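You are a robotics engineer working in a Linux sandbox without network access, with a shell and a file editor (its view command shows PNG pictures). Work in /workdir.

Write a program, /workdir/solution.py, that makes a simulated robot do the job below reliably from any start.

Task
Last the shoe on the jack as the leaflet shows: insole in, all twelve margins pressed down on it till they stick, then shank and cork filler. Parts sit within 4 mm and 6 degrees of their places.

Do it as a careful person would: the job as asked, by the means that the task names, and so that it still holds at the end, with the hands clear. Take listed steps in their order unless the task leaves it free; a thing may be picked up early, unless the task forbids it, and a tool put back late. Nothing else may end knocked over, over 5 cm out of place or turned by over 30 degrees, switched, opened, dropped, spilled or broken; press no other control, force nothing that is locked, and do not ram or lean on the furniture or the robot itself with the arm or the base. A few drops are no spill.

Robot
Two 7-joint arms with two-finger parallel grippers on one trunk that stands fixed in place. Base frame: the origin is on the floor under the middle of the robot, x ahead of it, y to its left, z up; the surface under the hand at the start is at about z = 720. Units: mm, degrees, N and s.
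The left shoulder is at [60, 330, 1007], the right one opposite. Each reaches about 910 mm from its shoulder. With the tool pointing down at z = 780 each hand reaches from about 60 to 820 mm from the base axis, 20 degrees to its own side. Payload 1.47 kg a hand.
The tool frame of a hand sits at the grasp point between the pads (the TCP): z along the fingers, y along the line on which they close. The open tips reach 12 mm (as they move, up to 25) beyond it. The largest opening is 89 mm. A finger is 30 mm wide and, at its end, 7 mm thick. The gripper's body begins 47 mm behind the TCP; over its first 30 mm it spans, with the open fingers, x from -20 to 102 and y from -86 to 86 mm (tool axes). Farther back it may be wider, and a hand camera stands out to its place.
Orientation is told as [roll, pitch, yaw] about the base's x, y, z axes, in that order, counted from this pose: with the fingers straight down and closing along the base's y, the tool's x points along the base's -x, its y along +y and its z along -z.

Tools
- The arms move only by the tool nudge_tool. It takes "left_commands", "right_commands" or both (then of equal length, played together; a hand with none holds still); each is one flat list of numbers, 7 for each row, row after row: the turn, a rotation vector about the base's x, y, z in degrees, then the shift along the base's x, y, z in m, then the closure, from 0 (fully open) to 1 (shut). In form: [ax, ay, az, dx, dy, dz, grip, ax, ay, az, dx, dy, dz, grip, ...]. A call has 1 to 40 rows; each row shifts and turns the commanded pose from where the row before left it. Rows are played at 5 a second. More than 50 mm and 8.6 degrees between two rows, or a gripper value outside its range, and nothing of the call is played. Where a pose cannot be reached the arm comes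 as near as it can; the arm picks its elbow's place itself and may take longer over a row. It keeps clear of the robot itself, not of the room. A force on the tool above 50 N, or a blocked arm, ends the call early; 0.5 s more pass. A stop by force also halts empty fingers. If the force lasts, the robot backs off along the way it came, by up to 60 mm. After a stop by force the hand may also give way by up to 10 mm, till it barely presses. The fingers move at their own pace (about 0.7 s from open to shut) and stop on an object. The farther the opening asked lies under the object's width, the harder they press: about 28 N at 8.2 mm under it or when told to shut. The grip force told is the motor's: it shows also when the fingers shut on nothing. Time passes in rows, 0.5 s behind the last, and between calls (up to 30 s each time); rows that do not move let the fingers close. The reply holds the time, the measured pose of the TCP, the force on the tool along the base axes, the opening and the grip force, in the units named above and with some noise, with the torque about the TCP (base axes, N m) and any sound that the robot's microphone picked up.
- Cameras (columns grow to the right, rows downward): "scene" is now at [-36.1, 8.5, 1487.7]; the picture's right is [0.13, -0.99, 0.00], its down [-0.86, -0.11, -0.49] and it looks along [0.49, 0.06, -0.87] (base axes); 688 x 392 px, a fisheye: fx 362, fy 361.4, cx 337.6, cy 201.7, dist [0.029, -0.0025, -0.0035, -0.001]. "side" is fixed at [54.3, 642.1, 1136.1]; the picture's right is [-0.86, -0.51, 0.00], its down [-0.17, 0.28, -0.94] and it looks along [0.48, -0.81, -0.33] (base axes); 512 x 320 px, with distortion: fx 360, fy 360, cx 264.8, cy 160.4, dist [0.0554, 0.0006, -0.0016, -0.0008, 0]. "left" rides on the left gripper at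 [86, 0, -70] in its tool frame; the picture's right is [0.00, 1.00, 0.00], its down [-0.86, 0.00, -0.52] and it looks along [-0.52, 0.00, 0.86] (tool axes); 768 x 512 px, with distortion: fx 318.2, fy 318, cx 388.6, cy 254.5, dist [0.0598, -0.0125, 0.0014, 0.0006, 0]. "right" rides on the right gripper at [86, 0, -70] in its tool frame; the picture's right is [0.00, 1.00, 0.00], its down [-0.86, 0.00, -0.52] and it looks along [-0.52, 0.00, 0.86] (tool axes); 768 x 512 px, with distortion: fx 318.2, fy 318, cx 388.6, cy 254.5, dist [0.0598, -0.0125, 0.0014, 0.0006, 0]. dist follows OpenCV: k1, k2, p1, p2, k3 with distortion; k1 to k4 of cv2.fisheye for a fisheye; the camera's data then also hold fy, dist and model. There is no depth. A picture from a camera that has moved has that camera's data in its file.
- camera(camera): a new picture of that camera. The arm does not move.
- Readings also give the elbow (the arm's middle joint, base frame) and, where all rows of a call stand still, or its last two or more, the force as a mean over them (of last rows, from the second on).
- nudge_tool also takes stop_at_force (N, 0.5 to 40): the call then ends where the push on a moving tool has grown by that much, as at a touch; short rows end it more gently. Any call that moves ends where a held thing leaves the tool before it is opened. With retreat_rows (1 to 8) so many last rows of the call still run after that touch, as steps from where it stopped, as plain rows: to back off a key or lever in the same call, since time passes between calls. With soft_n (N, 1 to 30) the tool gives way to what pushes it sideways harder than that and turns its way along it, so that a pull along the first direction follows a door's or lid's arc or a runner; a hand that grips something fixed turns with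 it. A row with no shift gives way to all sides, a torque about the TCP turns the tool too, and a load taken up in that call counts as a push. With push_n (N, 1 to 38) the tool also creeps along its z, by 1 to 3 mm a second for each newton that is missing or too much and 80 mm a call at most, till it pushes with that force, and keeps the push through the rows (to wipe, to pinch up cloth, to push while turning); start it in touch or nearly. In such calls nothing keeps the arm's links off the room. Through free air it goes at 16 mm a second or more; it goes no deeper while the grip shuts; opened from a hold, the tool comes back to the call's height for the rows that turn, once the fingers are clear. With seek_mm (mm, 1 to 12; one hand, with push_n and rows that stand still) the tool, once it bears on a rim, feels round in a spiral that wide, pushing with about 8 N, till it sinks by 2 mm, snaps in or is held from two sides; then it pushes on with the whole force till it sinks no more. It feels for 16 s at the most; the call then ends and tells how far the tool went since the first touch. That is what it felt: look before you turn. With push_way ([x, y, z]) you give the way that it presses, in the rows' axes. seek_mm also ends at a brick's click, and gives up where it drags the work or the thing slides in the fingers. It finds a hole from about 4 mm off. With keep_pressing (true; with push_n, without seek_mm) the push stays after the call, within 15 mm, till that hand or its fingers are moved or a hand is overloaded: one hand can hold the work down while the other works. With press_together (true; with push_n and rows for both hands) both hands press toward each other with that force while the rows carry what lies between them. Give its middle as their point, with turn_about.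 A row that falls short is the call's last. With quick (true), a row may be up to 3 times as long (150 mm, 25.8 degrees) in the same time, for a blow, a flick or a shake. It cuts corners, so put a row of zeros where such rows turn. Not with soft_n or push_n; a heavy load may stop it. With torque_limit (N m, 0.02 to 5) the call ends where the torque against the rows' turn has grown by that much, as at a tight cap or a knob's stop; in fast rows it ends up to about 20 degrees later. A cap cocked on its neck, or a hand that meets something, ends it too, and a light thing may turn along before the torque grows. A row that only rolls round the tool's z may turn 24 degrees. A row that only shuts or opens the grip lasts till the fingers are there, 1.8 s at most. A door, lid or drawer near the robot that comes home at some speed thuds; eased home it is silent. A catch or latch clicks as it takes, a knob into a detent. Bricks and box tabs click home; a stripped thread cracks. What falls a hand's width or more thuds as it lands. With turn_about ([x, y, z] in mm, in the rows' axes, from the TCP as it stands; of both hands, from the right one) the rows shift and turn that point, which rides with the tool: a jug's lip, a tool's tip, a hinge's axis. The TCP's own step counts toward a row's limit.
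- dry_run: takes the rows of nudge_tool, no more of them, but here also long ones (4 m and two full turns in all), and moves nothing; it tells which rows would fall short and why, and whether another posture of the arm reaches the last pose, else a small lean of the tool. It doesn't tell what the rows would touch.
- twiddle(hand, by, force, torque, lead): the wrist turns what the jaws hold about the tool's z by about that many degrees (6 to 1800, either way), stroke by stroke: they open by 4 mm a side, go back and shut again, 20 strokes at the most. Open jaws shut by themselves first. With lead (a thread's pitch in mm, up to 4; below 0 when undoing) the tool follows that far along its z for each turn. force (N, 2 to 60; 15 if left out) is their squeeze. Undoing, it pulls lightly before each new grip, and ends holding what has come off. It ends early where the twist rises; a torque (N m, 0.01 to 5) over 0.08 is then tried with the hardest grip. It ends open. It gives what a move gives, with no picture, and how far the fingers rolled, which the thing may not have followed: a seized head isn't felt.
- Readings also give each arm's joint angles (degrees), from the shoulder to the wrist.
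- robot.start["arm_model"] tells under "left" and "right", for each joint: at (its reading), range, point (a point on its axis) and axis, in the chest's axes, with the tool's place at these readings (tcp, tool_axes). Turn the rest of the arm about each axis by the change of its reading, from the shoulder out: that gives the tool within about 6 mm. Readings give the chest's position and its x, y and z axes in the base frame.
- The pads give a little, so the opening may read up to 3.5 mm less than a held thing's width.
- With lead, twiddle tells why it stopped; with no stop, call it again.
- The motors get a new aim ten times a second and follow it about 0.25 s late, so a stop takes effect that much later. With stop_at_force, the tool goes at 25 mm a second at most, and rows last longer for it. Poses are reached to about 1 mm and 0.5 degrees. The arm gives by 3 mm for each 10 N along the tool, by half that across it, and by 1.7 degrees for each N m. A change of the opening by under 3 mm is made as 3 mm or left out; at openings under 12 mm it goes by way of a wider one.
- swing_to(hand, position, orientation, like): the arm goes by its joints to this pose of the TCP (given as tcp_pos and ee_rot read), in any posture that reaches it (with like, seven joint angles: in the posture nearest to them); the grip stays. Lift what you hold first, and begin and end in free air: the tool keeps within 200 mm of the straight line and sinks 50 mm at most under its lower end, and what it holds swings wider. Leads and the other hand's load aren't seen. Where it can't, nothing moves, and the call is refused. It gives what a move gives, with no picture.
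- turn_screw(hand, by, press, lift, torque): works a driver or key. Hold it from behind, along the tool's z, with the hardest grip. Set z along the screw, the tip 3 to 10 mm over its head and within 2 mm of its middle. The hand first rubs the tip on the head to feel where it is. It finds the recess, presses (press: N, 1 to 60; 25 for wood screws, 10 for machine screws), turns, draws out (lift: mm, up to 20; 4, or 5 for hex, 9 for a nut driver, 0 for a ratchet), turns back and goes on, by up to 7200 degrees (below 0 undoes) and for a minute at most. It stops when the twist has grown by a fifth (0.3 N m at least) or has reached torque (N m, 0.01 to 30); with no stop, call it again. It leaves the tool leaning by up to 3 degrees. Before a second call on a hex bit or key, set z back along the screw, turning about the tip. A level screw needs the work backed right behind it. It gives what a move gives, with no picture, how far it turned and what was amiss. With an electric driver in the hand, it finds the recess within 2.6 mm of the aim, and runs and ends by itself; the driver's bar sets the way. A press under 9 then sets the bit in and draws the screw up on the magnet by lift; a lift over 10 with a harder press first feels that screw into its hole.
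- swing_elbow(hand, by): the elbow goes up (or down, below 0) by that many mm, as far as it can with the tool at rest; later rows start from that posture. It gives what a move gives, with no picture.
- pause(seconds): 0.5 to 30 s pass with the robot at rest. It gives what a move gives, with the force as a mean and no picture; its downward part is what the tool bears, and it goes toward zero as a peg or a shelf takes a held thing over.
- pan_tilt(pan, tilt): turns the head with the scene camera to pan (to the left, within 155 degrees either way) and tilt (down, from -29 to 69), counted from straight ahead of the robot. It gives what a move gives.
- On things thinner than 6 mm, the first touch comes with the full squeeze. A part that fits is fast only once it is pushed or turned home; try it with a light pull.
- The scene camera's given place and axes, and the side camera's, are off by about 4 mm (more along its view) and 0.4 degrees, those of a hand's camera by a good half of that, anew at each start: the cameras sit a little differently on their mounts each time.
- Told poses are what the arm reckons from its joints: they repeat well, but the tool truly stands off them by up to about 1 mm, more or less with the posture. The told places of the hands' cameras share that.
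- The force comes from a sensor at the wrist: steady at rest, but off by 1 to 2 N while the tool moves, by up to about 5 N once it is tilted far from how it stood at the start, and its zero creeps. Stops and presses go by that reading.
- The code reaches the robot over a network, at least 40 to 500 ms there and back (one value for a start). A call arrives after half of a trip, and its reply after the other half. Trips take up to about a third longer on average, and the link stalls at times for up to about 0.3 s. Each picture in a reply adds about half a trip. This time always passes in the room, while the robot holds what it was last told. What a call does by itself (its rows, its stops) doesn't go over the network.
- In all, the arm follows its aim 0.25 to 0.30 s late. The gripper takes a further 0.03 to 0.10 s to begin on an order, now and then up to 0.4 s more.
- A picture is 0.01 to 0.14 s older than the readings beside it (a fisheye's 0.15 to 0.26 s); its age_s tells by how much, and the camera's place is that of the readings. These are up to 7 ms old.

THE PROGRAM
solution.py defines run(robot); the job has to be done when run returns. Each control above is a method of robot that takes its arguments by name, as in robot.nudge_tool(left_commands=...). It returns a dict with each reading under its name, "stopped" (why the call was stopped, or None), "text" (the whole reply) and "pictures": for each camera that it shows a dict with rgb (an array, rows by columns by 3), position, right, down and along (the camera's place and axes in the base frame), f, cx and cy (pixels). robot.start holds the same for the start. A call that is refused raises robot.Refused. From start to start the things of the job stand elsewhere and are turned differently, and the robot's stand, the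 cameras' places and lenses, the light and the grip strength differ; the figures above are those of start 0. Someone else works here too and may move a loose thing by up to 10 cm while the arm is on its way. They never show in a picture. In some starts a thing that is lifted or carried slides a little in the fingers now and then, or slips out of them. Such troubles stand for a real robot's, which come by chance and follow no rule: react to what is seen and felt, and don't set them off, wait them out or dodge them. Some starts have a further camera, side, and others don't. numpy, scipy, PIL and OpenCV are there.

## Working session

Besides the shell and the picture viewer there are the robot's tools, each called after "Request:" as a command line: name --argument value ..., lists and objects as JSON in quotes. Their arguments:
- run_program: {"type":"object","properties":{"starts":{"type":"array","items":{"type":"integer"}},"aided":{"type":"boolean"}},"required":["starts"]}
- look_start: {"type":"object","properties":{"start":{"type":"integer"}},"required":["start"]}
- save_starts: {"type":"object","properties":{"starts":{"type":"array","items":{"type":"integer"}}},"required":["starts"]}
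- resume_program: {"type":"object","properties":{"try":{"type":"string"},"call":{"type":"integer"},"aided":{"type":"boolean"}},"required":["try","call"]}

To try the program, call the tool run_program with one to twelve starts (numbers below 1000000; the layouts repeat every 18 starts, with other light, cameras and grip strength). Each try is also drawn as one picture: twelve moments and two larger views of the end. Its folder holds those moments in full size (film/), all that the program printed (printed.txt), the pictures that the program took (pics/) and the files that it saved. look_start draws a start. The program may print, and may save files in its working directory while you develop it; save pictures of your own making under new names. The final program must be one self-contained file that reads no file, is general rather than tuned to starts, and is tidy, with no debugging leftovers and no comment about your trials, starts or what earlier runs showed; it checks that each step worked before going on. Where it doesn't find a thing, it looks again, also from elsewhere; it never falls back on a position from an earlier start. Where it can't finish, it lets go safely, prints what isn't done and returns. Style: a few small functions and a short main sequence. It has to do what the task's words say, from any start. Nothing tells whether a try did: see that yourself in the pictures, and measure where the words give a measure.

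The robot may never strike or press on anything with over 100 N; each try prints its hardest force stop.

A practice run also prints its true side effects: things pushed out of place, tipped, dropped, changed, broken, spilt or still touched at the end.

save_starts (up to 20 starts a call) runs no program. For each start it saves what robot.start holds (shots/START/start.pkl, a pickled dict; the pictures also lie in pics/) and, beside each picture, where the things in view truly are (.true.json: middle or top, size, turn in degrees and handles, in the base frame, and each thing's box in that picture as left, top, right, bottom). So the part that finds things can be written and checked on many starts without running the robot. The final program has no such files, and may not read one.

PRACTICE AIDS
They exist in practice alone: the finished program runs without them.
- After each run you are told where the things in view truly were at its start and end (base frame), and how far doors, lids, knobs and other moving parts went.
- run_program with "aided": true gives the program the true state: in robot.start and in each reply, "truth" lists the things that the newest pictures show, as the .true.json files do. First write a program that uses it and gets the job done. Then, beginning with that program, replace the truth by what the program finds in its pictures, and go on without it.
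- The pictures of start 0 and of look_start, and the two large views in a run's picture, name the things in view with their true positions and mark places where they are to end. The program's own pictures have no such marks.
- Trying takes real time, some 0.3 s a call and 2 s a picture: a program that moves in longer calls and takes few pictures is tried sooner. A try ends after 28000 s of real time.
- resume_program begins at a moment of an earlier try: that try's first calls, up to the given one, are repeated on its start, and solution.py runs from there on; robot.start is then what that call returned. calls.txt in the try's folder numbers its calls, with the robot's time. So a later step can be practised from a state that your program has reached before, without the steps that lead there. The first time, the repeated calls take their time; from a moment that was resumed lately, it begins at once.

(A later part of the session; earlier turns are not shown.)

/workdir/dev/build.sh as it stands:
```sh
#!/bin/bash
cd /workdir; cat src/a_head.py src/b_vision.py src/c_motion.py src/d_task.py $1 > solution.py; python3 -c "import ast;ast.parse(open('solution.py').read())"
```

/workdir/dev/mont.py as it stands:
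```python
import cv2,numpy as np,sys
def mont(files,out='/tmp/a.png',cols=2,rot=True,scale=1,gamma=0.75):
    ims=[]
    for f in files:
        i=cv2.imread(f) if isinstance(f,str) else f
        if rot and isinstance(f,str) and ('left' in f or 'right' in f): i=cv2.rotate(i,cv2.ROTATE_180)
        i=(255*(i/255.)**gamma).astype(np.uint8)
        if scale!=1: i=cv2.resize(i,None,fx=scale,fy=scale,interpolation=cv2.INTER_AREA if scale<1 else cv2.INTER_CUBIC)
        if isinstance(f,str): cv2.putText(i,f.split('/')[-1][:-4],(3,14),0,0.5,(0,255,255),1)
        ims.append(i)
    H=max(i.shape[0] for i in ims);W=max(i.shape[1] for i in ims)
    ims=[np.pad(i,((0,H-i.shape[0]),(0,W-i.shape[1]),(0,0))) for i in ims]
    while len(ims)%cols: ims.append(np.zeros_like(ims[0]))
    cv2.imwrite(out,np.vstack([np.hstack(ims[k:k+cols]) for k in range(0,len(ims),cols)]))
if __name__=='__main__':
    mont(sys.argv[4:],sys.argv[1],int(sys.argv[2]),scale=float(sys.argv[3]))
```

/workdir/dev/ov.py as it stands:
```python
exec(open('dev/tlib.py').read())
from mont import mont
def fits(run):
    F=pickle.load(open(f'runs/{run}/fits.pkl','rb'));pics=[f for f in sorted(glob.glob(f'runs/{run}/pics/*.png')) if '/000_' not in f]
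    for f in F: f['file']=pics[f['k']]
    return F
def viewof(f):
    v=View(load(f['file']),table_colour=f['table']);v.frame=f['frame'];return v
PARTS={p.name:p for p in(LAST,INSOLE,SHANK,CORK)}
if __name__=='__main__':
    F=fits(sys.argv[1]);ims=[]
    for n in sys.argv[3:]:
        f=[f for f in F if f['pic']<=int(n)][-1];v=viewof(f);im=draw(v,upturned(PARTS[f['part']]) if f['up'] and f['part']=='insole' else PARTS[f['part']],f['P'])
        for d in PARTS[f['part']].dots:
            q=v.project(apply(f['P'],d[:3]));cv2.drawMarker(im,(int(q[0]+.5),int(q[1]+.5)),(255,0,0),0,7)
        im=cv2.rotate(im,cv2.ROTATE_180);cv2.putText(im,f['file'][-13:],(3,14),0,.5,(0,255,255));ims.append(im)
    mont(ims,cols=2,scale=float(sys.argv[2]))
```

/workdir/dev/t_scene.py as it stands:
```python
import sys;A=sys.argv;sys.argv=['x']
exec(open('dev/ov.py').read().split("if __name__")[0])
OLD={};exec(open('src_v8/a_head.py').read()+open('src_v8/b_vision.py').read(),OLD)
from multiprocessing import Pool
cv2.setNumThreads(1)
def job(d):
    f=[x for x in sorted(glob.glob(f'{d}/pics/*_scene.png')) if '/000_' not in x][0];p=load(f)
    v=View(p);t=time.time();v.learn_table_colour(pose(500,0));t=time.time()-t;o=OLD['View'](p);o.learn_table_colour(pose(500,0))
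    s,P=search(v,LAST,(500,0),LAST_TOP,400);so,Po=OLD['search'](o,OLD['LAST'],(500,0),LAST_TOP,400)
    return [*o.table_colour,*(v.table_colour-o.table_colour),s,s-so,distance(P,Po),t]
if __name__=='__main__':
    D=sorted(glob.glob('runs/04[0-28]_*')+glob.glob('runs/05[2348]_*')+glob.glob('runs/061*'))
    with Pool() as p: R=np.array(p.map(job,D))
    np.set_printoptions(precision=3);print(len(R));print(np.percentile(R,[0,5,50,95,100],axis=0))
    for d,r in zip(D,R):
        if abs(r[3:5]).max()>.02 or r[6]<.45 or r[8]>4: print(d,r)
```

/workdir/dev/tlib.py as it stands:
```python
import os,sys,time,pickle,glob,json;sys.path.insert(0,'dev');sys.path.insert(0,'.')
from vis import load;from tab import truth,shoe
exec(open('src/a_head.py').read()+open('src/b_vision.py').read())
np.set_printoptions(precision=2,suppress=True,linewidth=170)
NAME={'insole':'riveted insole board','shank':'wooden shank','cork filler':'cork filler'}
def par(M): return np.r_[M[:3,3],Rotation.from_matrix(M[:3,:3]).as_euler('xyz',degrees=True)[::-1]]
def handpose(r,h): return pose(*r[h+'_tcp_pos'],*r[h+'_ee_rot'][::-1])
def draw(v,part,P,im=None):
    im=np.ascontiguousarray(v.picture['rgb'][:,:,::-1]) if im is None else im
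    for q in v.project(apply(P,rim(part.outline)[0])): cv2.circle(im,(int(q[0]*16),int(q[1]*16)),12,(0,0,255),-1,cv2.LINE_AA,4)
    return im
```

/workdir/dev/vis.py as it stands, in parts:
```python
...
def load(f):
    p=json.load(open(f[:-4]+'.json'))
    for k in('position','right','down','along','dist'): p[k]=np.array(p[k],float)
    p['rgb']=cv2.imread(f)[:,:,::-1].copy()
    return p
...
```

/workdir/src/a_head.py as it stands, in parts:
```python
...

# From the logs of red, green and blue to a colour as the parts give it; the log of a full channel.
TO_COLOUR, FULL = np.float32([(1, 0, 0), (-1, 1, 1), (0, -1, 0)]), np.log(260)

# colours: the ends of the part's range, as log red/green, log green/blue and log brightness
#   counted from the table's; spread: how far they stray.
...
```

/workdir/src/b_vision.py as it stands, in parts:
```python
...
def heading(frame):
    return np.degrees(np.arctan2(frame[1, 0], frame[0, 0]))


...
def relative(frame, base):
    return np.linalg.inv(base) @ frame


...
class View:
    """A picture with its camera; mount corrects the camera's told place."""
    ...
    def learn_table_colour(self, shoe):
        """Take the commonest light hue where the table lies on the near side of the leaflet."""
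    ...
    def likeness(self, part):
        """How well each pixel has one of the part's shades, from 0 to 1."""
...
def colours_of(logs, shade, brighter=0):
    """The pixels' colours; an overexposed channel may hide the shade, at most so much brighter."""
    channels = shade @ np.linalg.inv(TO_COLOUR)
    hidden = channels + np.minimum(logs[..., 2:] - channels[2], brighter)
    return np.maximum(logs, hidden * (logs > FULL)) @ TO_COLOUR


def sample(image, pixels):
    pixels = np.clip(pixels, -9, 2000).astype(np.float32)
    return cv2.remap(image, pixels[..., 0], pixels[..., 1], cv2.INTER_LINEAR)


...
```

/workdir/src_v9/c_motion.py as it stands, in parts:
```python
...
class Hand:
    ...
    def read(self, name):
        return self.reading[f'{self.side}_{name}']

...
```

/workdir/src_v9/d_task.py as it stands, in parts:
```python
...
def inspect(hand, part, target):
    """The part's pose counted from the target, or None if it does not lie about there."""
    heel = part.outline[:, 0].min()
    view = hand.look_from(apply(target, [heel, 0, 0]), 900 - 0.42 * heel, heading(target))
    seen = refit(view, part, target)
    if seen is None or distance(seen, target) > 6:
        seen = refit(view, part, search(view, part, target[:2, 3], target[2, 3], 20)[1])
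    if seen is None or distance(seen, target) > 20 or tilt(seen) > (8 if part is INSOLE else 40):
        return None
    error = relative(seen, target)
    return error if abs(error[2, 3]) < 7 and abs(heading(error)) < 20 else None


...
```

```bash
cd /workdir && python3 - <<'E'
p='src/d_task.py'
s=open(p).read()
s=s.replace("return error if abs(error[2, 3]) < 7 and abs(heading(error)) < 20 else None","return error if -10 < error[2, 3] < 7 and abs(heading(error)) < 20 else None")
open(p,'w').write(s)
E
cp -r src src_v10; bash dev/build.sh dev/hook.py; nproc; cat dev/t_gain.py | head -80; (time python3 dev/t_scene.py) 2>&1 | tail -50
```

```text
2
import sys;A=sys.argv;sys.argv=['x']
exec(open('dev/ov.py').read().split("if __name__")[0])
from multiprocessing import Pool
from collections import defaultdict
cv2.setNumThreads(1)
def module(d):
    M={};exec(''.join(open(f'{d}/{n}.py').read() for n in('a_head','b_vision','c_motion','d_task')),M);return M
MODS=dict(old=module('src_v8'),new=module('src'))
def gained(p,k): return {**p,'rgb':np.clip(p['rgb']*np.float32(k),0,254.5)}
CASES=[c.split(':') for c in A[1].split(',')]
def job(run):
    F=fits(run);out=[];pics=[f for f in sorted(glob.glob(f'runs/{run}/pics/*.png')) if '/000_' not in f]
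    for name,G in CASES:
        M=MODS[name];G=int(G);P={p.name:p for p in(M['LAST'],M['INSOLE'],M['SHANK'],M['CORK'])}
        for side in('right','left'):
            Fs=[f for f in F if side in f['file']];L=[f for f in Fs if f['part']=='last'][0]
            k=G/(np.exp(L['table'][2])-10) if G else 1
            v=M['View'](gained(load([x for x in pics if side in x][0]),k));v.learn_table_colour(L['P']);tc=v.table_colour
            told=View(load(L['file'])).frame;mount=relative(L['frame'],told)
            view=lambda file:M['View'](gained(load(file),k),mount,tc)
            def note(ctx,Q,f,share): out.append(((name,G,f['part'],ctx),[*(par(relative(Q,f['P']))[:4] if Q is not None else [99]*4),share],run,f['pic']))
            s,g=M['search'](view(pics[L['k']-1]),P['last'],L['P'][:2,3]+5,LAST_TOP,60);note('search',g,L,s)
            Q,s=M['fit_part']([view(L['file'])],P['last'],g,(4,4,.01,3,.01,.01));note('fit',Q,L,s)
            done=set()
            for f in Fs:
                if f['part']=='last' or f['pic'] in done: continue
                done.add(f['pic']);part=P[f['part']];f=max([x for x in Fs if x['pic']==f['pic'] and not x['up']],key=lambda x:x['share'],default=None);first=[x for x in Fs if x['pic']==f['pic']][0]
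                if f['share']<.5: continue
                if f['rivets']:
                    Q,s=M['fit_part']([view(f['file'])],part._replace(outline=None),f['guess'],*f['args']);note('rivets',Q,f,s)
                elif len(f['frames'])>1:
                    V=[view(pics[f['k']-1]),view(f['file'])];r=M['recognise'](V,part,f['P'][:2,3]+10)
                    note('recog',r[1] if r and r[0] is part else None,f,M['fit_part'](V,part,r[1],(6,6,8,4,6,10),(2,))[1] if r else 0)
                else:
                    dz=f['frame'][2,3]-f['P'][2,3];ctx='inhand' if dz<105 else 'hover' if f['P'][2,3]<800 else 'inspect'
                    v=view(f['file']);Q=M['refit'](v,part,first['guess']);note(ctx,Q,f,M['fit_part']([v],part,Q,(3,3,2,3,2,2),(2,))[1] if Q is not None else 0)
            if side=='right':
                r=[f for f in Fs if f['rivets']][0];before=max(f['k'] for f in F if f['k']<r['k'])
                files=[x for x in pics[before+1:r['k']] if side in x]
                patch=np.array([[(a,i,3) for a in range(-6,7,2)] for i in range(8,13)])
                if len(files)==3:
                    for gi,file in enumerate(files):
                        v=view(file);like=v.likeness(P['insole'])
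                        for gj,g in enumerate(MARGINS):
                            if gj in(gi,gi+1):
                                for n,m in g.items():
                                    px=v.project(apply(M['hinge_frame'](L['P'],m),patch))
                                    if px[...,1].min()>5: out.append(((name,G,'margin','down' if gj==gi else 'up'),[0,0,0,0,sample(like,px).mean()],run,n))
    return out
if __name__=='__main__':
    RUNS=[d[5:] for d in sorted(glob.glob('runs/042_*')+glob.glob('runs/052_*')+glob.glob('runs/041_*'))][::int(A[2])]
    D=defaultdict(list);ALL=[]
    with Pool() as p:
        for o in p.map(job,RUNS,chunksize=1):
            for k,r,*w in o: D[k].append(r);ALL.append((k,r,*w))
    pickle.dump(ALL,open('/tmp/gain.pkl','wb'))
    for key in sorted({k[2:] for k in D}):
        s=''
        for n,G in CASES:
            v=np.array(D[(n,int(G),*key)]);e=np.hypot(*v[:,:2].T)
            s+=' | %s%s %d/%d/%d %.1f sh %.2f %.2f %.2f'%(n,G,(e>1).sum(),(e>2).sum(),(e>4).sum(),np.median(e),*np.percentile(v[:,4],[0,50,100]))
        print('%-19s %3d'%(' '.join(key),len(v)),s)
72
[[-0.043  0.094  4.845 -0.005 -0.01  -0.037  0.669 -0.02   0.     0.297]
 [ 0.064  0.105  4.884 -0.004 -0.007 -0.02   0.733 -0.017  0.     0.316]
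 [ 0.105  0.162  5.038 -0.001 -0.001 -0.01   0.799 -0.004  0.     0.448]
 [ 0.163  0.214  5.22   0.002  0.003  0.011  0.834  0.003  0.     0.552]
 [ 0.175  0.249  5.296  0.004  0.007  0.019  0.84   0.006  0.     0.636]]

real	2m3.913s
user	3m52.517s
sys	0m4.182s
```

```bash
cd /workdir && (time timeout 570 python3 dev/t_gain.py new:0,new:270 3) 2>&1 | tail -40
```

```text
cork filler hover     8  | new0 0/0/0 0.0 sh 0.96 0.97 0.98 | new270 0/0/0 0.1 sh 0.91 0.97 0.98
cork filler inhand   32  | new0 0/0/0 0.0 sh 0.86 0.93 0.98 | new270 2/0/0 0.1 sh 0.85 0.90 0.97
cork filler inspect   8  | new0 0/0/0 0.0 sh 0.97 0.99 0.99 | new270 0/0/0 0.2 sh 0.86 0.88 0.93
cork filler recog    12  | new0 0/0/0 0.0 sh 0.97 1.00 1.00 | new270 2/2/2 0.4 sh 0.56 0.95 0.98
insole hover          8  | new0 0/0/0 0.0 sh 0.91 0.94 0.98 | new270 0/0/0 0.1 sh 0.89 0.92 0.95
insole inhand        30  | new0 0/0/0 0.0 sh 0.72 0.84 0.93 | new270 0/0/0 0.1 sh 0.72 0.83 0.93
insole inspect        8  | new0 0/0/0 0.0 sh 0.67 0.79 0.85 | new270 0/0/0 0.1 sh 0.67 0.80 0.84
insole recog         12  | new0 0/0/0 0.0 sh 0.94 0.97 0.99 | new270 0/0/0 0.1 sh 0.80 0.96 0.99
insole rivets         8  | new0 0/0/0 0.0 sh 0.62 0.71 0.88 | new270 0/0/0 0.0 sh 0.58 0.73 0.88
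last fit             16  | new0 0/0/0 0.0 sh 0.57 0.71 0.80 | new270 0/0/0 0.1 sh 0.57 0.71 0.81
last search          16  | new0 16/0/0 1.4 sh 0.70 0.80 0.83 | new270 16/0/0 1.4 sh 0.74 0.79 0.83
margin down          96  | new0 0/0/0 0.0 sh 0.00 0.00 0.00 | new270 0/0/0 0.0 sh 0.00 0.00 0.00
margin up            16  | new0 0/0/0 0.0 sh 0.83 0.94 0.98 | new270 0/0/0 0.0 sh 0.65 0.79 0.99
shank hover           8  | new0 0/0/0 0.0 sh 0.94 0.95 0.97 | new270 0/0/0 0.0 sh 0.94 0.95 0.97
shank inhand         32  | new0 0/0/0 0.0 sh 0.65 0.76 0.88 | new270 2/0/0 0.1 sh 0.65 0.80 0.87
shank inspect         8  | new0 0/0/0 0.0 sh 0.91 0.94 0.97 | new270 0/0/0 0.0 sh 0.92 0.93 0.97
shank recog           8  | new0 0/0/0 0.0 sh 0.94 0.96 0.99 | new270 0/0/0 0.1 sh 0.91 0.94 0.97

real	5m54.053s
user	11m6.051s
sys	0m18.576s
```

```bash
cd /workdir && python3 - <<'E'
import pickle,numpy as np
A=pickle.load(open('/tmp/gain.pkl','rb'))
for k,r,run,pic in A:
    if k[2]=='cork filler' and k[3]=='recog' and k[1]==270: print(run,pic,np.round(r,2))
E
cat dev/t_v.py; diff src_v9/a_head.py src/a_head.py; diff src_v9/b_vision.py src/b_vision.py
```

```text
041_start40018 221 [ 0.06  0.21 -0.46  0.19  0.96]
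041_start40026 187 [-67.09   0.53  -9.89   0.34   0.61]
041_start40026 201 [99.   99.   99.   99.    0.56]
042_start50004 187 [ 0.31  0.39 -0.16  0.36  0.97]
042_start50004 201 [0.14 0.31 0.32 0.49 0.96]
042_start50007 187 [ 0.24  0.3  -0.07  0.25  0.95]
042_start50010 187 [0.38 0.42 0.09 0.1  0.95]
042_start50010 201 [ 0.44  0.41 -1.   -0.08  0.96]
042_start50013 193 [ 0.04  0.13 -0.29  0.14  0.98]
052_start70006 223 [-0.45 -0.27  0.42  0.39  0.92]
052_start70014 189 [-0.19 -0.13  0.68 -0.31  0.93]
052_start70014 203 [-0.1  -0.24  0.5  -0.29  0.95]
import sys;A=sys.argv;sys.argv=['x']
exec(''.join(open(f'src/{n}.py').read() for n in('a_head','b_vision','c_motion','d_task')))
exec(open('dev/ov.py').read().split("if __name__")[0])
F=fits(A[1]);ims=[];pics=[f for f in sorted(glob.glob(f'runs/{A[1]}/pics/*.png')) if '/000_' not in f]
for n in sorted({f['pic'] for f in F}):
    G=[f for f in F if f['pic']==n];f=G[0];v=viewof(f);part=PARTS[f['part']]
    if 'left' in f['file'] or f['rivets'] or part is LAST: continue
    best=max(G,key=lambda f:f['share'])
    if len(f['frames'])>1:
        w=View(load(pics[f['k']-1]),table_colour=f['table']);w.frame=f['frames'][0];r=recognise([w,v],part,best['P'][:2,3]+5)
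        print(n,'recog',part.name,None if r is None else (par(r[1]),round(fit_part([w,v],r[0],r[1],(6,6,8,4,6,10),(2,))[1],2)),'was %.2f'%best['share']);P=r[1] if r else best['P']
    else:
        t=time.time();v.likeness(part);t=time.time()-t
        P=refit(v,part,f['guess']);print(n,part.name,par(relative(P,f['guess'])),'%.2f was %.2f'%(fit_part([v],part,P,(3,3,2,3,2,2),(2,))[1],f['share']),'t %.2f'%t)
    if str(n) in A[2:]:
        q=v.project(apply(P,rim(part.outline)[0]));c=q.mean(0).astype(int);x0,y0=max(c[0]-60,0),max(c[1]-150,0)
        im=draw(v,part,P);L=cv2.cvtColor(np.uint8(v.likeness(part)*255),cv2.COLOR_GRAY2BGR)
        ims+=[cv2.resize(a[y0:y0+300,x0:x0+120],(200,500)) for a in(im,L)]
cv2.imwrite('/tmp/a.png',np.hstack(ims))
40c40
< TO_COLOUR, WHITE = np.float32([(1, 0, 0), (-1, 1, 1), (0, -1, 0)]), np.log(265)
---
> TO_COLOUR, FULL = np.float32([(1, 0, 0), (-1, 1, 1), (0, -1, 0)]), np.log(260)
56c56
< SHANK = Part('shank', SHANK_SHAPE, ((0.1, -0.13, -0.4), (0.38, 0.18, -0.75)), (0.05, 0.07, 0.45),
---
> SHANK = Part('shank', SHANK_SHAPE, ((0.1, -0.13, -0.25), (0.38, 0.18, -0.6)), (0.05, 0.07, 0.55),
86c86
<         self.colours = np.log(self.rgb + 10) @ TO_COLOUR
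---
>         self.logs = np.log(self.rgb + 10)
107,117c107,116
<         colours = sample(self.colours, self.project(grid)).reshape(-1, 3)
<         blue = colours[:, 2] - colours[:, 1]
<         weight = np.exp(2 * blue) * (colours[:, 2] < WHITE - 0.02)
< 
<         def fits(hue):
<             shades = np.outer(blue, [0, 0, 1]) + [*hue, hue[1]]
<             return np.exp(-0.5 * (((as_seen(shades) - colours) / [0.015, 0.025, 1]) ** 2).sum(1))
< 
<         hue = max(colours[:, :2], key=lambda hue: fits(hue) @ weight)
<         greens = blue[fits(hue) > 0.3] + hue[1]
<         self.table_colour = np.array([*hue, np.median(greens[greens > np.quantile(greens, 0.9) - 0.4])])
---
>         logs = sample(self.logs, self.project(grid)).reshape(-1, 3)
>         weight = np.exp(2 * logs[:, 2]) * (logs[:, 1] < FULL)
> 
>         def fits(shade):
>             away = (colours_of(logs, shade, brighter=1) - shade)[:, :2] / [0.015, 0.025]
>             return np.exp(-0.5 * (away ** 2).sum(1))
> 
>         shade = max(logs @ TO_COLOUR, key=lambda shade: fits(shade) @ weight)
>         greens = logs[fits(shade) > 0.3, 2] + shade[1]
>         self.table_colour = np.r_[shade[:2], np.median(greens[greens > np.quantile(greens, 0.9) - 0.4])]
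122,124c121,123
<             shades = as_seen(self.table_colour + np.linspace(*part.colours, 16))
<             shades, pixels = (np.float32(colours / part.spread) for colours in (shades, self.colours))
<             away = np.min([((pixels - shade) ** 2).sum(2) for shade in shades], 0)
---
>             shades = np.float32(self.table_colour + np.linspace(*part.colours, 16))
>             weights = np.float32(part.spread) ** -2
>             away = np.min([(colours_of(self.logs, shade) - shade) ** 2 @ weights for shade in shades], 0)
129,131c128,132
< def as_seen(colours):
<     """The colours as a camera shows them, which cuts each channel off at white."""
<     return np.minimum(colours @ np.linalg.inv(TO_COLOUR), WHITE) @ TO_COLOUR
---
> def colours_of(logs, shade, brighter=0):
>     """The pixels' colours; an overexposed channel may hide the shade, at most so much brighter."""
>     channels = shade @ np.linalg.inv(TO_COLOUR)
>     hidden = channels + np.minimum(logs[..., 2:] - channels[2], brighter)
>     return np.maximum(logs, hidden * (logs > FULL)) @ TO_COLOUR
```

```bash
cd /workdir && cat > dev/t_c.py <<'E'
import sys;A=sys.argv;sys.argv=['x']
exec(open('dev/ov.py').read().split("if __name__")[0])
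def module(d):
    M={};exec(''.join(open(f'{d}/{n}.py').read() for n in('a_head','b_vision','c_motion','d_task')),M);return M
def gained(p,k): return {**p,'rgb':np.clip(p['rgb']*np.float32(k),0,254.5)}
run=A[1];pic=int(A[2]);G=int(A[3]);F=fits(run);pics=[f for f in sorted(glob.glob(f'runs/{run}/pics/*.png')) if '/000_' not in f]
f=max([x for x in F if x['pic']==pic and not x['up']],key=lambda x:x['share']);side='right' if 'right' in f['file'] else 'left'
L=[x for x in F if side in x['file'] and x['part']=='last'][0];k=G/(np.exp(L['table'][2])-10);print(k,L['table'])
ims=[]
for d in('src_v9','src'):
    M=module(d);v=M['View'](gained(load([x for x in pics if side in x][0]),k));v.learn_table_colour(L['P']);tc=v.table_colour;print(tc)
    mount=relative(L['frame'],View(load(L['file'])).frame);V=[M['View'](gained(load(x),k),mount,tc) for x in(pics[f['k']-1],f['file'])]
    r=M['recognise'](V,M['CORK'],f['P'][:2,3]+10);print(d,None if r is None else par(relative(r[1],f['P'])))
    if not ims: ims.append(np.uint8(V[0].picture['rgb'][...,::-1]))
    ims.append(cv2.cvtColor(np.uint8(V[0].likeness(M['CORK'])*255),cv2.COLOR_GRAY2BGR))
cv2.imwrite('/tmp/a.png',np.hstack([cv2.resize(i,(576,384)) for i in ims]))
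E
python3 dev/t_c.py 041_start40026 187 270
```

```text
1.8465401 [0.21 0.25 5.05]
[0.24 0.26 5.64]
src_v9 [ 0.4   0.39 -0.86 -0.36 -1.51  2.83]
[0.25 0.26 5.63]
src [-67.09   0.53  -9.89   0.34   0.53  -0.17]
```

View /tmp/a.png

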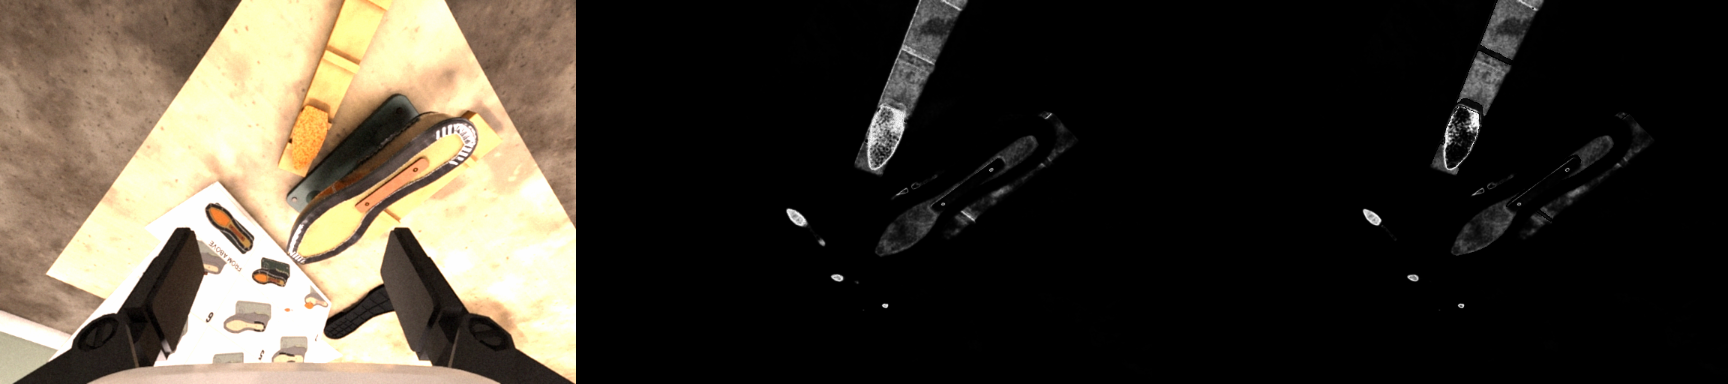

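```bash
cd /workdir && sed -i 's/np.log(260)$/np.log(245)/' src/a_head.py && grep -n FULL src/*.py && python3 dev/t_c.py 041_start40026 187 270 && cp /tmp/a.png /tmp/b.png && python3 dev/t_c.py 041_start40026 201 270; ls runs | tail -4; python3 dev/t_v.py 062_start100012 | tail -30
```

```text
src/a_head.py:40:TO_COLOUR, FULL = np.float32([(1, 0, 0), (-1, 1, 1), (0, -1, 0)]), np.log(245)
src/b_vision.py:108:        weight = np.exp(2 * logs[:, 2]) * (logs[:, 1] < FULL)
src/b_vision.py:132:    return np.maximum(logs, hidden * (logs > FULL)) @ TO_COLOUR
1.8465401 [0.21 0.25 5.05]
[0.24 0.26 5.64]
src_v9 [ 0.4   0.39 -0.86 -0.36 -1.51  2.83]
[0.23 0.24 5.63]
src [-70.74   2.76 -10.14  20.24  12.22  42.75]
1.8465401 [0.21 0.25 5.05]
[0.24 0.26 5.64]
src_v9 [-0.04 -0.23  0.39 -0.26 -0.67  5.62]
[0.23 0.24 5.63]
src [-66.94  12.25  -1.42   1.85  -0.57 -46.8 ]
061_start100015
061_start100016
062_start100012
062_start30013
199 recog shank (array([528.36, -75.38, 753.73, -21.08,   0.42,  -2.67]), np.float64(0.91)) was 0.82
203 shank [-0.14  0.64  0.27  0.78 -1.14 -5.71] 0.94 was 0.93 t 0.40
209 shank [ 0.22 -0.23 -0.52  0.12 -0.88 -5.34] 0.78 was 0.71 t 0.43
211 shank [-0.99  0.46  1.01  0.12 -0.44 -5.81] 0.77 was 0.76 t 0.57
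214 shank [ 0.14  0.21  0.09  0.09  0.23 -4.18] 0.80 was 0.66 t 0.44
216 shank [ 0.07 -0.05  0.28 -0.45  0.24 -2.47] 0.81 was 0.69 t 0.44
227 shank [ 0.27 -0.35  0.08 -0.41  1.73 -0.38] 0.92 was 0.60 t 0.67
233 recog shank (array([523.48,  21.55, 841.87,  -1.08,   0.07,  -7.36]), np.float64(0.85)) was 0.28
242 recog shank (array([523.53,  22.18, 840.72,  -1.11,  -0.39,  -7.26]), np.float64(0.9)) was 0.73
246 shank [-0.33  0.39 -0.68  0.36  2.01  1.74] 0.95 was 0.69 t 0.38
255 recog shank (array([523.62,  22.46, 840.84,  -0.89,  -0.03,  -7.52]), np.float64(0.97)) was 0.99
259 shank [-0.05 -0.35 -0.51 -0.29 -0.27  2.11] 0.96 was 0.95 t 0.39
268 recog shank (array([523.03,  21.66, 841.13,  -1.2 ,   1.49,   1.37]), np.float64(0.84)) was 0.65
283 shank [-0.17  0.32 -0.75  0.1   0.5  -0.33] 0.96 was 0.97 t 0.59
292 recog cork filler (array([ 665.66, -128.76,  754.39,  -20.47,    1.03,   -2.39]), np.float64(0.95)) was 0.95
296 cork filler [ 0.29 -0.11 -1.3  -0.41 -0.75  2.49] 0.97 was 0.96 t 0.30
301 cork filler [-0.61  0.68 -1.56  0.04 -1.42  0.18] 0.86 was 0.86 t 0.40
303 cork filler [ 0.8   0.68  1.47 -0.27  0.17  0.38] 0.86 was 0.86 t 0.34
306 cork filler [0.13 0.01 0.31 0.03 0.23 0.13] 0.89 was 0.92 t 0.36
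308 cork filler [-0.21 -0.16 -0.45  0.09 -0.39  0.04] 0.93 was 0.94 t 0.39
320 cork filler [-0.21  0.91 -2.14  1.56 -3.17  1.07] 0.91 was 0.92 t 0.39Traceback (most recent call last):
  File "/workdir/dev/t_v.py", line 19, in <module>
    cv2.imwrite('/tmp/a.png',np.hstack(ims))
                             ~~~~~~~~~^^^^^
    return _nx.concatenate(arrs, 1, dtype=dtype, casting=casting)
           ~~~~~~~~~~~~~~~^^^^^^^^^^^^^^^^^^^^^^^^^^^^^^^^^^^^^^^
ValueError: need at least one array to concatenate
```

View /tmp/b.png

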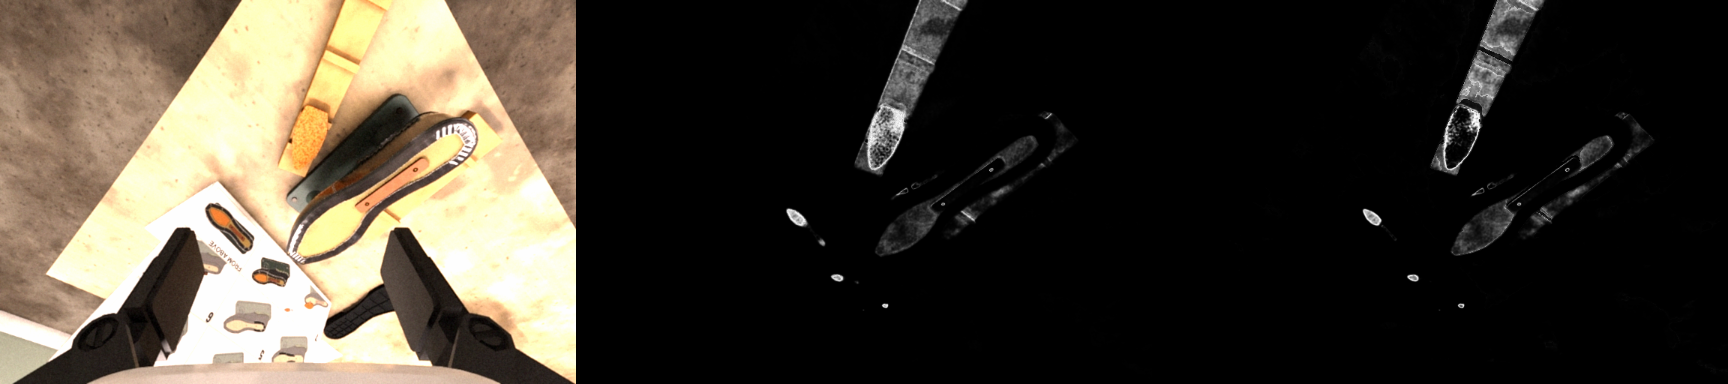

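```bash
cd /workdir && python3 - <<'E'
p='src/a_head.py'
s=open(p).read()
old=s[s.index("# From the logs of red"):s.index("# colours: the ends")]
s=s.replace(old,"FULL = np.log(260)  # an overexposed channel, as View.logs holds it\n\n")
open(p,'w').write(s)
p='src/b_vision.py'
s=open(p).read()
old=s[s.index("    channels = shade @"):s.index("\n\ndef sample")]
s=s.replace(old,"""    red, green, blue = np.moveaxis(logs, -1, 0)
    green = np.maximum(green, (green > FULL) * np.minimum(blue + shade[1], shade[2] + brighter))
    red = np.maximum(red, (red > FULL) * (np.minimum(green, shade[2] + brighter) + shade[0]))
    return np.stack([red - green, green - blue, green], -1)
""")
s=s.replace("shade = max(logs @ TO_COLOUR, key","shade = max(colours_of(logs, np.zeros(3)), key")
open(p,'w').write(s)
E
grep -n "TO_COLOUR" src/*.py dev/*.py; python3 dev/t_c.py 041_start40026 187 270 && cp /tmp/a.png /tmp/b.png && python3 dev/t_c.py 041_start40026 201 270; python3 dev/t_v.py 062_start100012 199 227 292 320| tail -30
```

```text
dev/t_tab.py:17:            rgb=np.exp(t0@np.linalg.inv(TO_COLOUR))-10;true=np.log(rgb*k+10)@TO_COLOUR
dev/t_tab2.py:17:            rgb=np.exp(t0@np.linalg.inv(TO_COLOUR))-10
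dev/t_tab2.py:18:            C.append((G,np.log(rgb*k+10)@TO_COLOUR,samples(gained(p,k),f['P'])))
1.8465401 [0.21 0.25 5.05]
[0.24 0.26 5.64]
src_v9 [ 0.4   0.39 -0.86 -0.36 -1.51  2.83]
[0.24 0.26 5.62]
src [ 0.74  0.45  0.32 -1.06 -1.97 -1.06]
1.8465401 [0.21 0.25 5.05]
[0.24 0.26 5.64]
src_v9 [-0.04 -0.23  0.39 -0.26 -0.67  5.62]
[0.24 0.26 5.62]
src [ 0.3  -0.2   1.8  -0.6  -0.54  1.12]
199 recog shank (array([528.36, -75.43, 753.9 , -21.18,   0.14,  -1.88]), np.float64(0.92)) was 0.82
203 shank [ 0.06  0.51 -0.08  0.87 -1.39 -6.04] 0.95 was 0.93 t 0.37
209 shank [ 0.05 -0.16 -0.38  0.11 -0.86 -5.86] 0.76 was 0.71 t 0.35
211 shank [-1.01  0.46  1.05  0.11 -0.39 -5.18] 0.78 was 0.76 t 0.36
214 shank [ 0.13  0.2   0.15  0.11  0.2  -3.17] 0.81 was 0.66 t 0.35
216 shank [ 0.08 -0.04  0.3  -0.44  0.25 -2.38] 0.78 was 0.69 t 0.34
227 shank [ 0.28 -0.34 -0.11 -0.35  1.57 -0.39] 0.92 was 0.60 t 0.27
233 recog shank (array([523.52,  21.47, 841.67,  -0.74,   0.51,   7.57]), np.float64(0.85)) was 0.28
242 recog shank (array([523.62,  22.22, 840.73,  -1.01,  -0.33,  -6.45]), np.float64(0.91)) was 0.73
246 shank [-0.25  0.39 -0.65  0.35  1.98  1.55] 0.94 was 0.69 t 0.27
255 recog shank (array([523.67,  22.48, 840.8 ,  -0.87,  -0.01,  -7.66]), np.float64(0.97)) was 0.99
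259 shank [-0.05 -0.35 -0.51 -0.29 -0.27  2.11] 0.96 was 0.95 t 0.30
268 recog shank (array([522.97,  21.66, 841.79,  -1.2 ,   0.39,  -1.54]), np.float64(0.83)) was 0.65
283 shank [-0.17  0.32 -0.7   0.11  0.51 -0.29] 0.97 was 0.97 t 0.25
292 recog cork filler (array([ 665.63, -128.72,  754.38,  -20.51,    0.77,   -2.53]), np.float64(0.96)) was 0.95
296 cork filler [ 0.24 -0.1  -1.24 -0.41 -0.79  2.46] 0.96 was 0.96 t 0.29
301 cork filler [-0.61  0.65 -1.58  0.05 -1.42  0.25] 0.85 was 0.86 t 0.24
303 cork filler [ 0.8   0.69  1.48 -0.23  0.11  0.36] 0.87 was 0.86 t 0.24
306 cork filler [ 0.2   0.02  0.23  0.08  0.15 -0.03] 0.90 was 0.92 t 0.25
308 cork filler [-0.17 -0.14 -0.48  0.11 -0.48 -0.09] 0.94 was 0.94 t 0.25
320 cork filler [-0.21  0.88 -2.07  1.48 -2.97  1.32] 0.89 was 0.92 t 0.24
```

View /tmp/b.png

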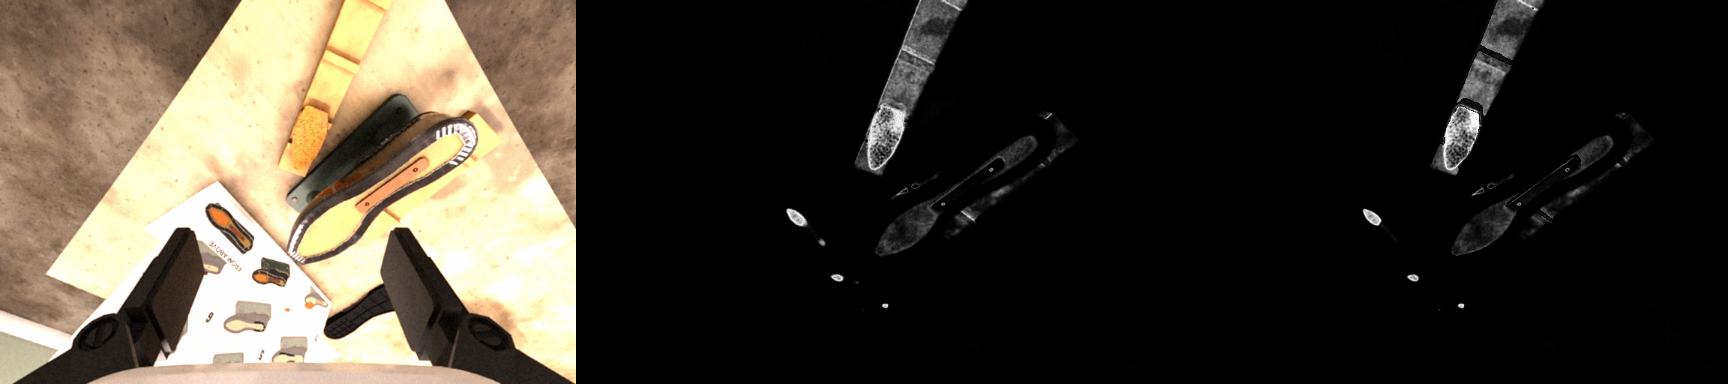

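```bash
cd /workdir && (time timeout 575 python3 dev/t_gain.py new:0,new:270 2) 2>&1 | tail -40
```

```text
cork filler hover    12  | new0 0/0/0 0.0 sh 0.93 0.97 0.98 | new270 0/0/0 0.2 sh 0.90 0.97 0.98
cork filler inhand   48  | new0 1/0/0 0.0 sh 0.82 0.92 0.97 | new270 0/0/0 0.2 sh 0.82 0.90 0.97
cork filler inspect  19  | new0 0/0/0 0.0 sh 0.97 0.98 0.99 | new270 0/0/0 0.2 sh 0.78 0.88 0.92
cork filler recog    16  | new0 0/0/0 0.0 sh 0.95 1.00 1.00 | new270 1/0/0 0.5 sh 0.82 0.96 0.99
insole hover         12  | new0 0/0/0 0.0 sh 0.88 0.91 0.98 | new270 0/0/0 0.2 sh 0.85 0.90 0.95
insole inhand        47  | new0 0/0/0 0.0 sh 0.69 0.85 0.92 | new270 1/0/0 0.1 sh 0.63 0.84 0.93
insole inspect       12  | new0 0/0/0 0.0 sh 0.69 0.80 0.85 | new270 1/0/0 0.1 sh 0.70 0.81 0.85
insole recog         19  | new0 0/0/0 0.0 sh 0.91 0.96 0.98 | new270 0/0/0 0.1 sh 0.80 0.95 0.98
insole rivets        12  | new0 0/0/0 0.0 sh 0.58 0.71 0.88 | new270 0/0/0 0.1 sh 0.58 0.73 0.92
last fit             24  | new0 0/0/0 0.1 sh 0.60 0.71 0.80 | new270 0/0/0 0.1 sh 0.57 0.74 0.78
last search          24  | new0 24/0/0 1.4 sh 0.55 0.79 0.82 | new270 24/0/0 1.4 sh 0.65 0.78 0.83
margin down         132  | new0 0/0/0 0.0 sh 0.00 0.00 0.00 | new270 0/0/0 0.0 sh 0.00 0.00 0.00
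margin up            22  | new0 0/0/0 0.0 sh 0.83 0.94 0.98 | new270 0/0/0 0.0 sh 0.66 0.94 0.99
shank hover          12  | new0 0/0/0 0.0 sh 0.94 0.96 0.99 | new270 0/0/0 0.1 sh 0.92 0.96 0.97
shank inhand         48  | new0 0/0/0 0.1 sh 0.61 0.77 0.89 | new270 0/0/0 0.2 sh 0.58 0.80 0.87
shank inspect        12  | new0 0/0/0 0.0 sh 0.91 0.95 0.97 | new270 0/0/0 0.0 sh 0.86 0.92 0.97
shank recog          12  | new0 0/0/0 0.0 sh 0.94 0.96 0.99 | new270 2/1/1 0.2 sh 0.64 0.92 0.95

real	8m12.806s
user	15m33.864s
sys	0m9.915s
```

```bash
cd /workdir && python3 dev/t_scene.py; rm -rf src_v10; cp -r src src_v10; bash dev/build.sh; awk 'length>108' solution.py | wc -l; wc -l solution.py; python3 -m pyflakes solution.py 2>&1 | head; cp solution.py /tmp/final_v10.py
```

```text
72
[[-0.043  0.094  4.845 -0.005 -0.01  -0.037  0.669 -0.02   0.     0.219]
 [ 0.064  0.105  4.884 -0.004 -0.007 -0.02   0.733 -0.017  0.     0.236]
 [ 0.105  0.162  5.038 -0.001 -0.001 -0.01   0.799 -0.004  0.     0.366]
 [ 0.163  0.214  5.22   0.002  0.003  0.011  0.834  0.003  0.     0.484]
 [ 0.175  0.249  5.296  0.004  0.007  0.019  0.84   0.006  0.     0.58 ]]
0
1045 solution.py
python3.13: No module named pyflakes
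```

Request:
run_program --starts '[100012]'

```text
start 100012: the program ran to its end; ended at 429 s after 253 calls; force stops 0; side effects: none; picture: runs/063_start100012/film.png
truly, at the start (base frame, mm): riveted insole board middle [496.0, 140.0, 754.0], turned 27.0 degrees; wooden shank middle [529.0, -75.0, 752.0], turned -21.0 degrees; cork filler middle [666.0, -129.0, 752.0], turned -21.0 degrees; jack shoe inner heel corner margin middle [434.0, 56.0, 847.0], turned to 102.0 degrees (shut 0.0, open 102.0); jack shoe heel back margin middle [416.0, 25.0, 847.0], turned to 102.0 degrees (shut 0.0, open 102.0); jack shoe inner quarter margin middle [479.0, 60.0, 847.0], turned to 102.0 degrees (shut 0.0, open 102.0); jack shoe outer heel corner margin middle [434.0, -5.0, 847.0], turned to 102.0 degrees (shut 0.0, open 102.0); jack shoe outer quarter margin middle [478.0, -11.0, 846.0], turned to 102.0 degrees (shut 0.0, open 102.0); jack shoe outer ball margin middle [614.0, -24.0, 848.0], turned to 102.0 degrees (shut 0.0, open 102.0); jack shoe inner waist margin middle [543.0, 58.0, 848.0], turned to 102.0 degrees (shut 0.0, open 102.0); jack shoe outer waist margin middle [543.0, -15.0, 847.0], turned to 102.0 degrees (shut 0.0, open 102.0); filler rest middle [603.0, -104.0, 735.0], turned -21.0 degrees; jack shoe outer toe margin middle [675.0, -8.0, 847.0], turned to 102.0 degrees (shut 0.0, open 102.0); jack shoe inner ball margin middle [612.0, 72.0, 849.0], turned to 102.0 degrees (shut 0.0, open 102.0); jack shoe toe tip margin middle [708.0, 28.0, 846.0], turned to 102.0 degrees (shut 0.0, open 102.0); insole rest middle [496.0, 141.0, 735.0], turned 27.0 degrees
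truly, at the end (base frame, mm): riveted insole board middle [563.0, 25.0, 838.0], turned -1.0 degrees; wooden shank middle [526.0, 23.0, 839.0], turned -1.0 degrees; cork filler middle [636.0, 24.0, 839.0], turned 0.0 degrees; jack shoe inner heel corner margin middle [441.0, 43.0, 839.0], turned to 0.5 degrees (shut 0.0, open 102.0); jack shoe inner quarter margin middle [478.0, 46.0, 839.0], turned to 0.5 degrees (shut 0.0, open 102.0); jack shoe heel back margin middle [430.0, 25.0, 839.0], turned to 0.5 degrees (shut 0.0, open 102.0); jack shoe outer heel corner margin middle [441.0, 7.0, 839.0], turned to 0.5 degrees (shut 0.0, open 102.0); insole rest middle [496.0, 141.0, 735.0], turned 27.0 degrees; jack shoe inner waist margin middle [544.0, 43.0, 839.0], turned to 0.5 degrees (shut 0.0, open 102.0); jack shoe outer quarter margin middle [479.0, 2.0, 839.0], turned to 0.5 degrees (shut 0.0, open 102.0)
truly, parts that move: jack shoe inner heel corner margin turns from 0 (shut) to 102 (open) degrees: 102 at the start, -0 to 102 on the way, 0.5 at the end; jack shoe heel back margin turns from 0 (shut) to 102 (open) degrees: 102 at the start, -0 to 102 on the way, 0.5 at the end; jack shoe inner quarter margin turns from 0 (shut) to 102 (open) degrees: 102 at the start, -0 to 102 on the way, 0.5 at the end; jack shoe outer heel corner margin turns from 0 (shut) to 102 (open) degrees: 102 at the start, -0 to 102 on the way, 0.5 at the end; jack shoe outer quarter margin turns from 0 (shut) to 102 (open) degrees: 102 at the start, -0 to 102 on the way, 0.5 at the end; jack shoe outer ball margin turns from 0 (shut) to 102 (open) degrees: 102 at the start, -0 to 102 on the way, 0.5 at the end; jack shoe inner waist margin turns from 0 (shut) to 102 (open) degrees: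 102 at the start, -0 to 112.8 on the way, 0.5 at the end; jack shoe outer waist margin turns from 0 (shut) to 102 (open) degrees: 102 at the start, -0 to 116.9 on the way, 0.5 at the end
```

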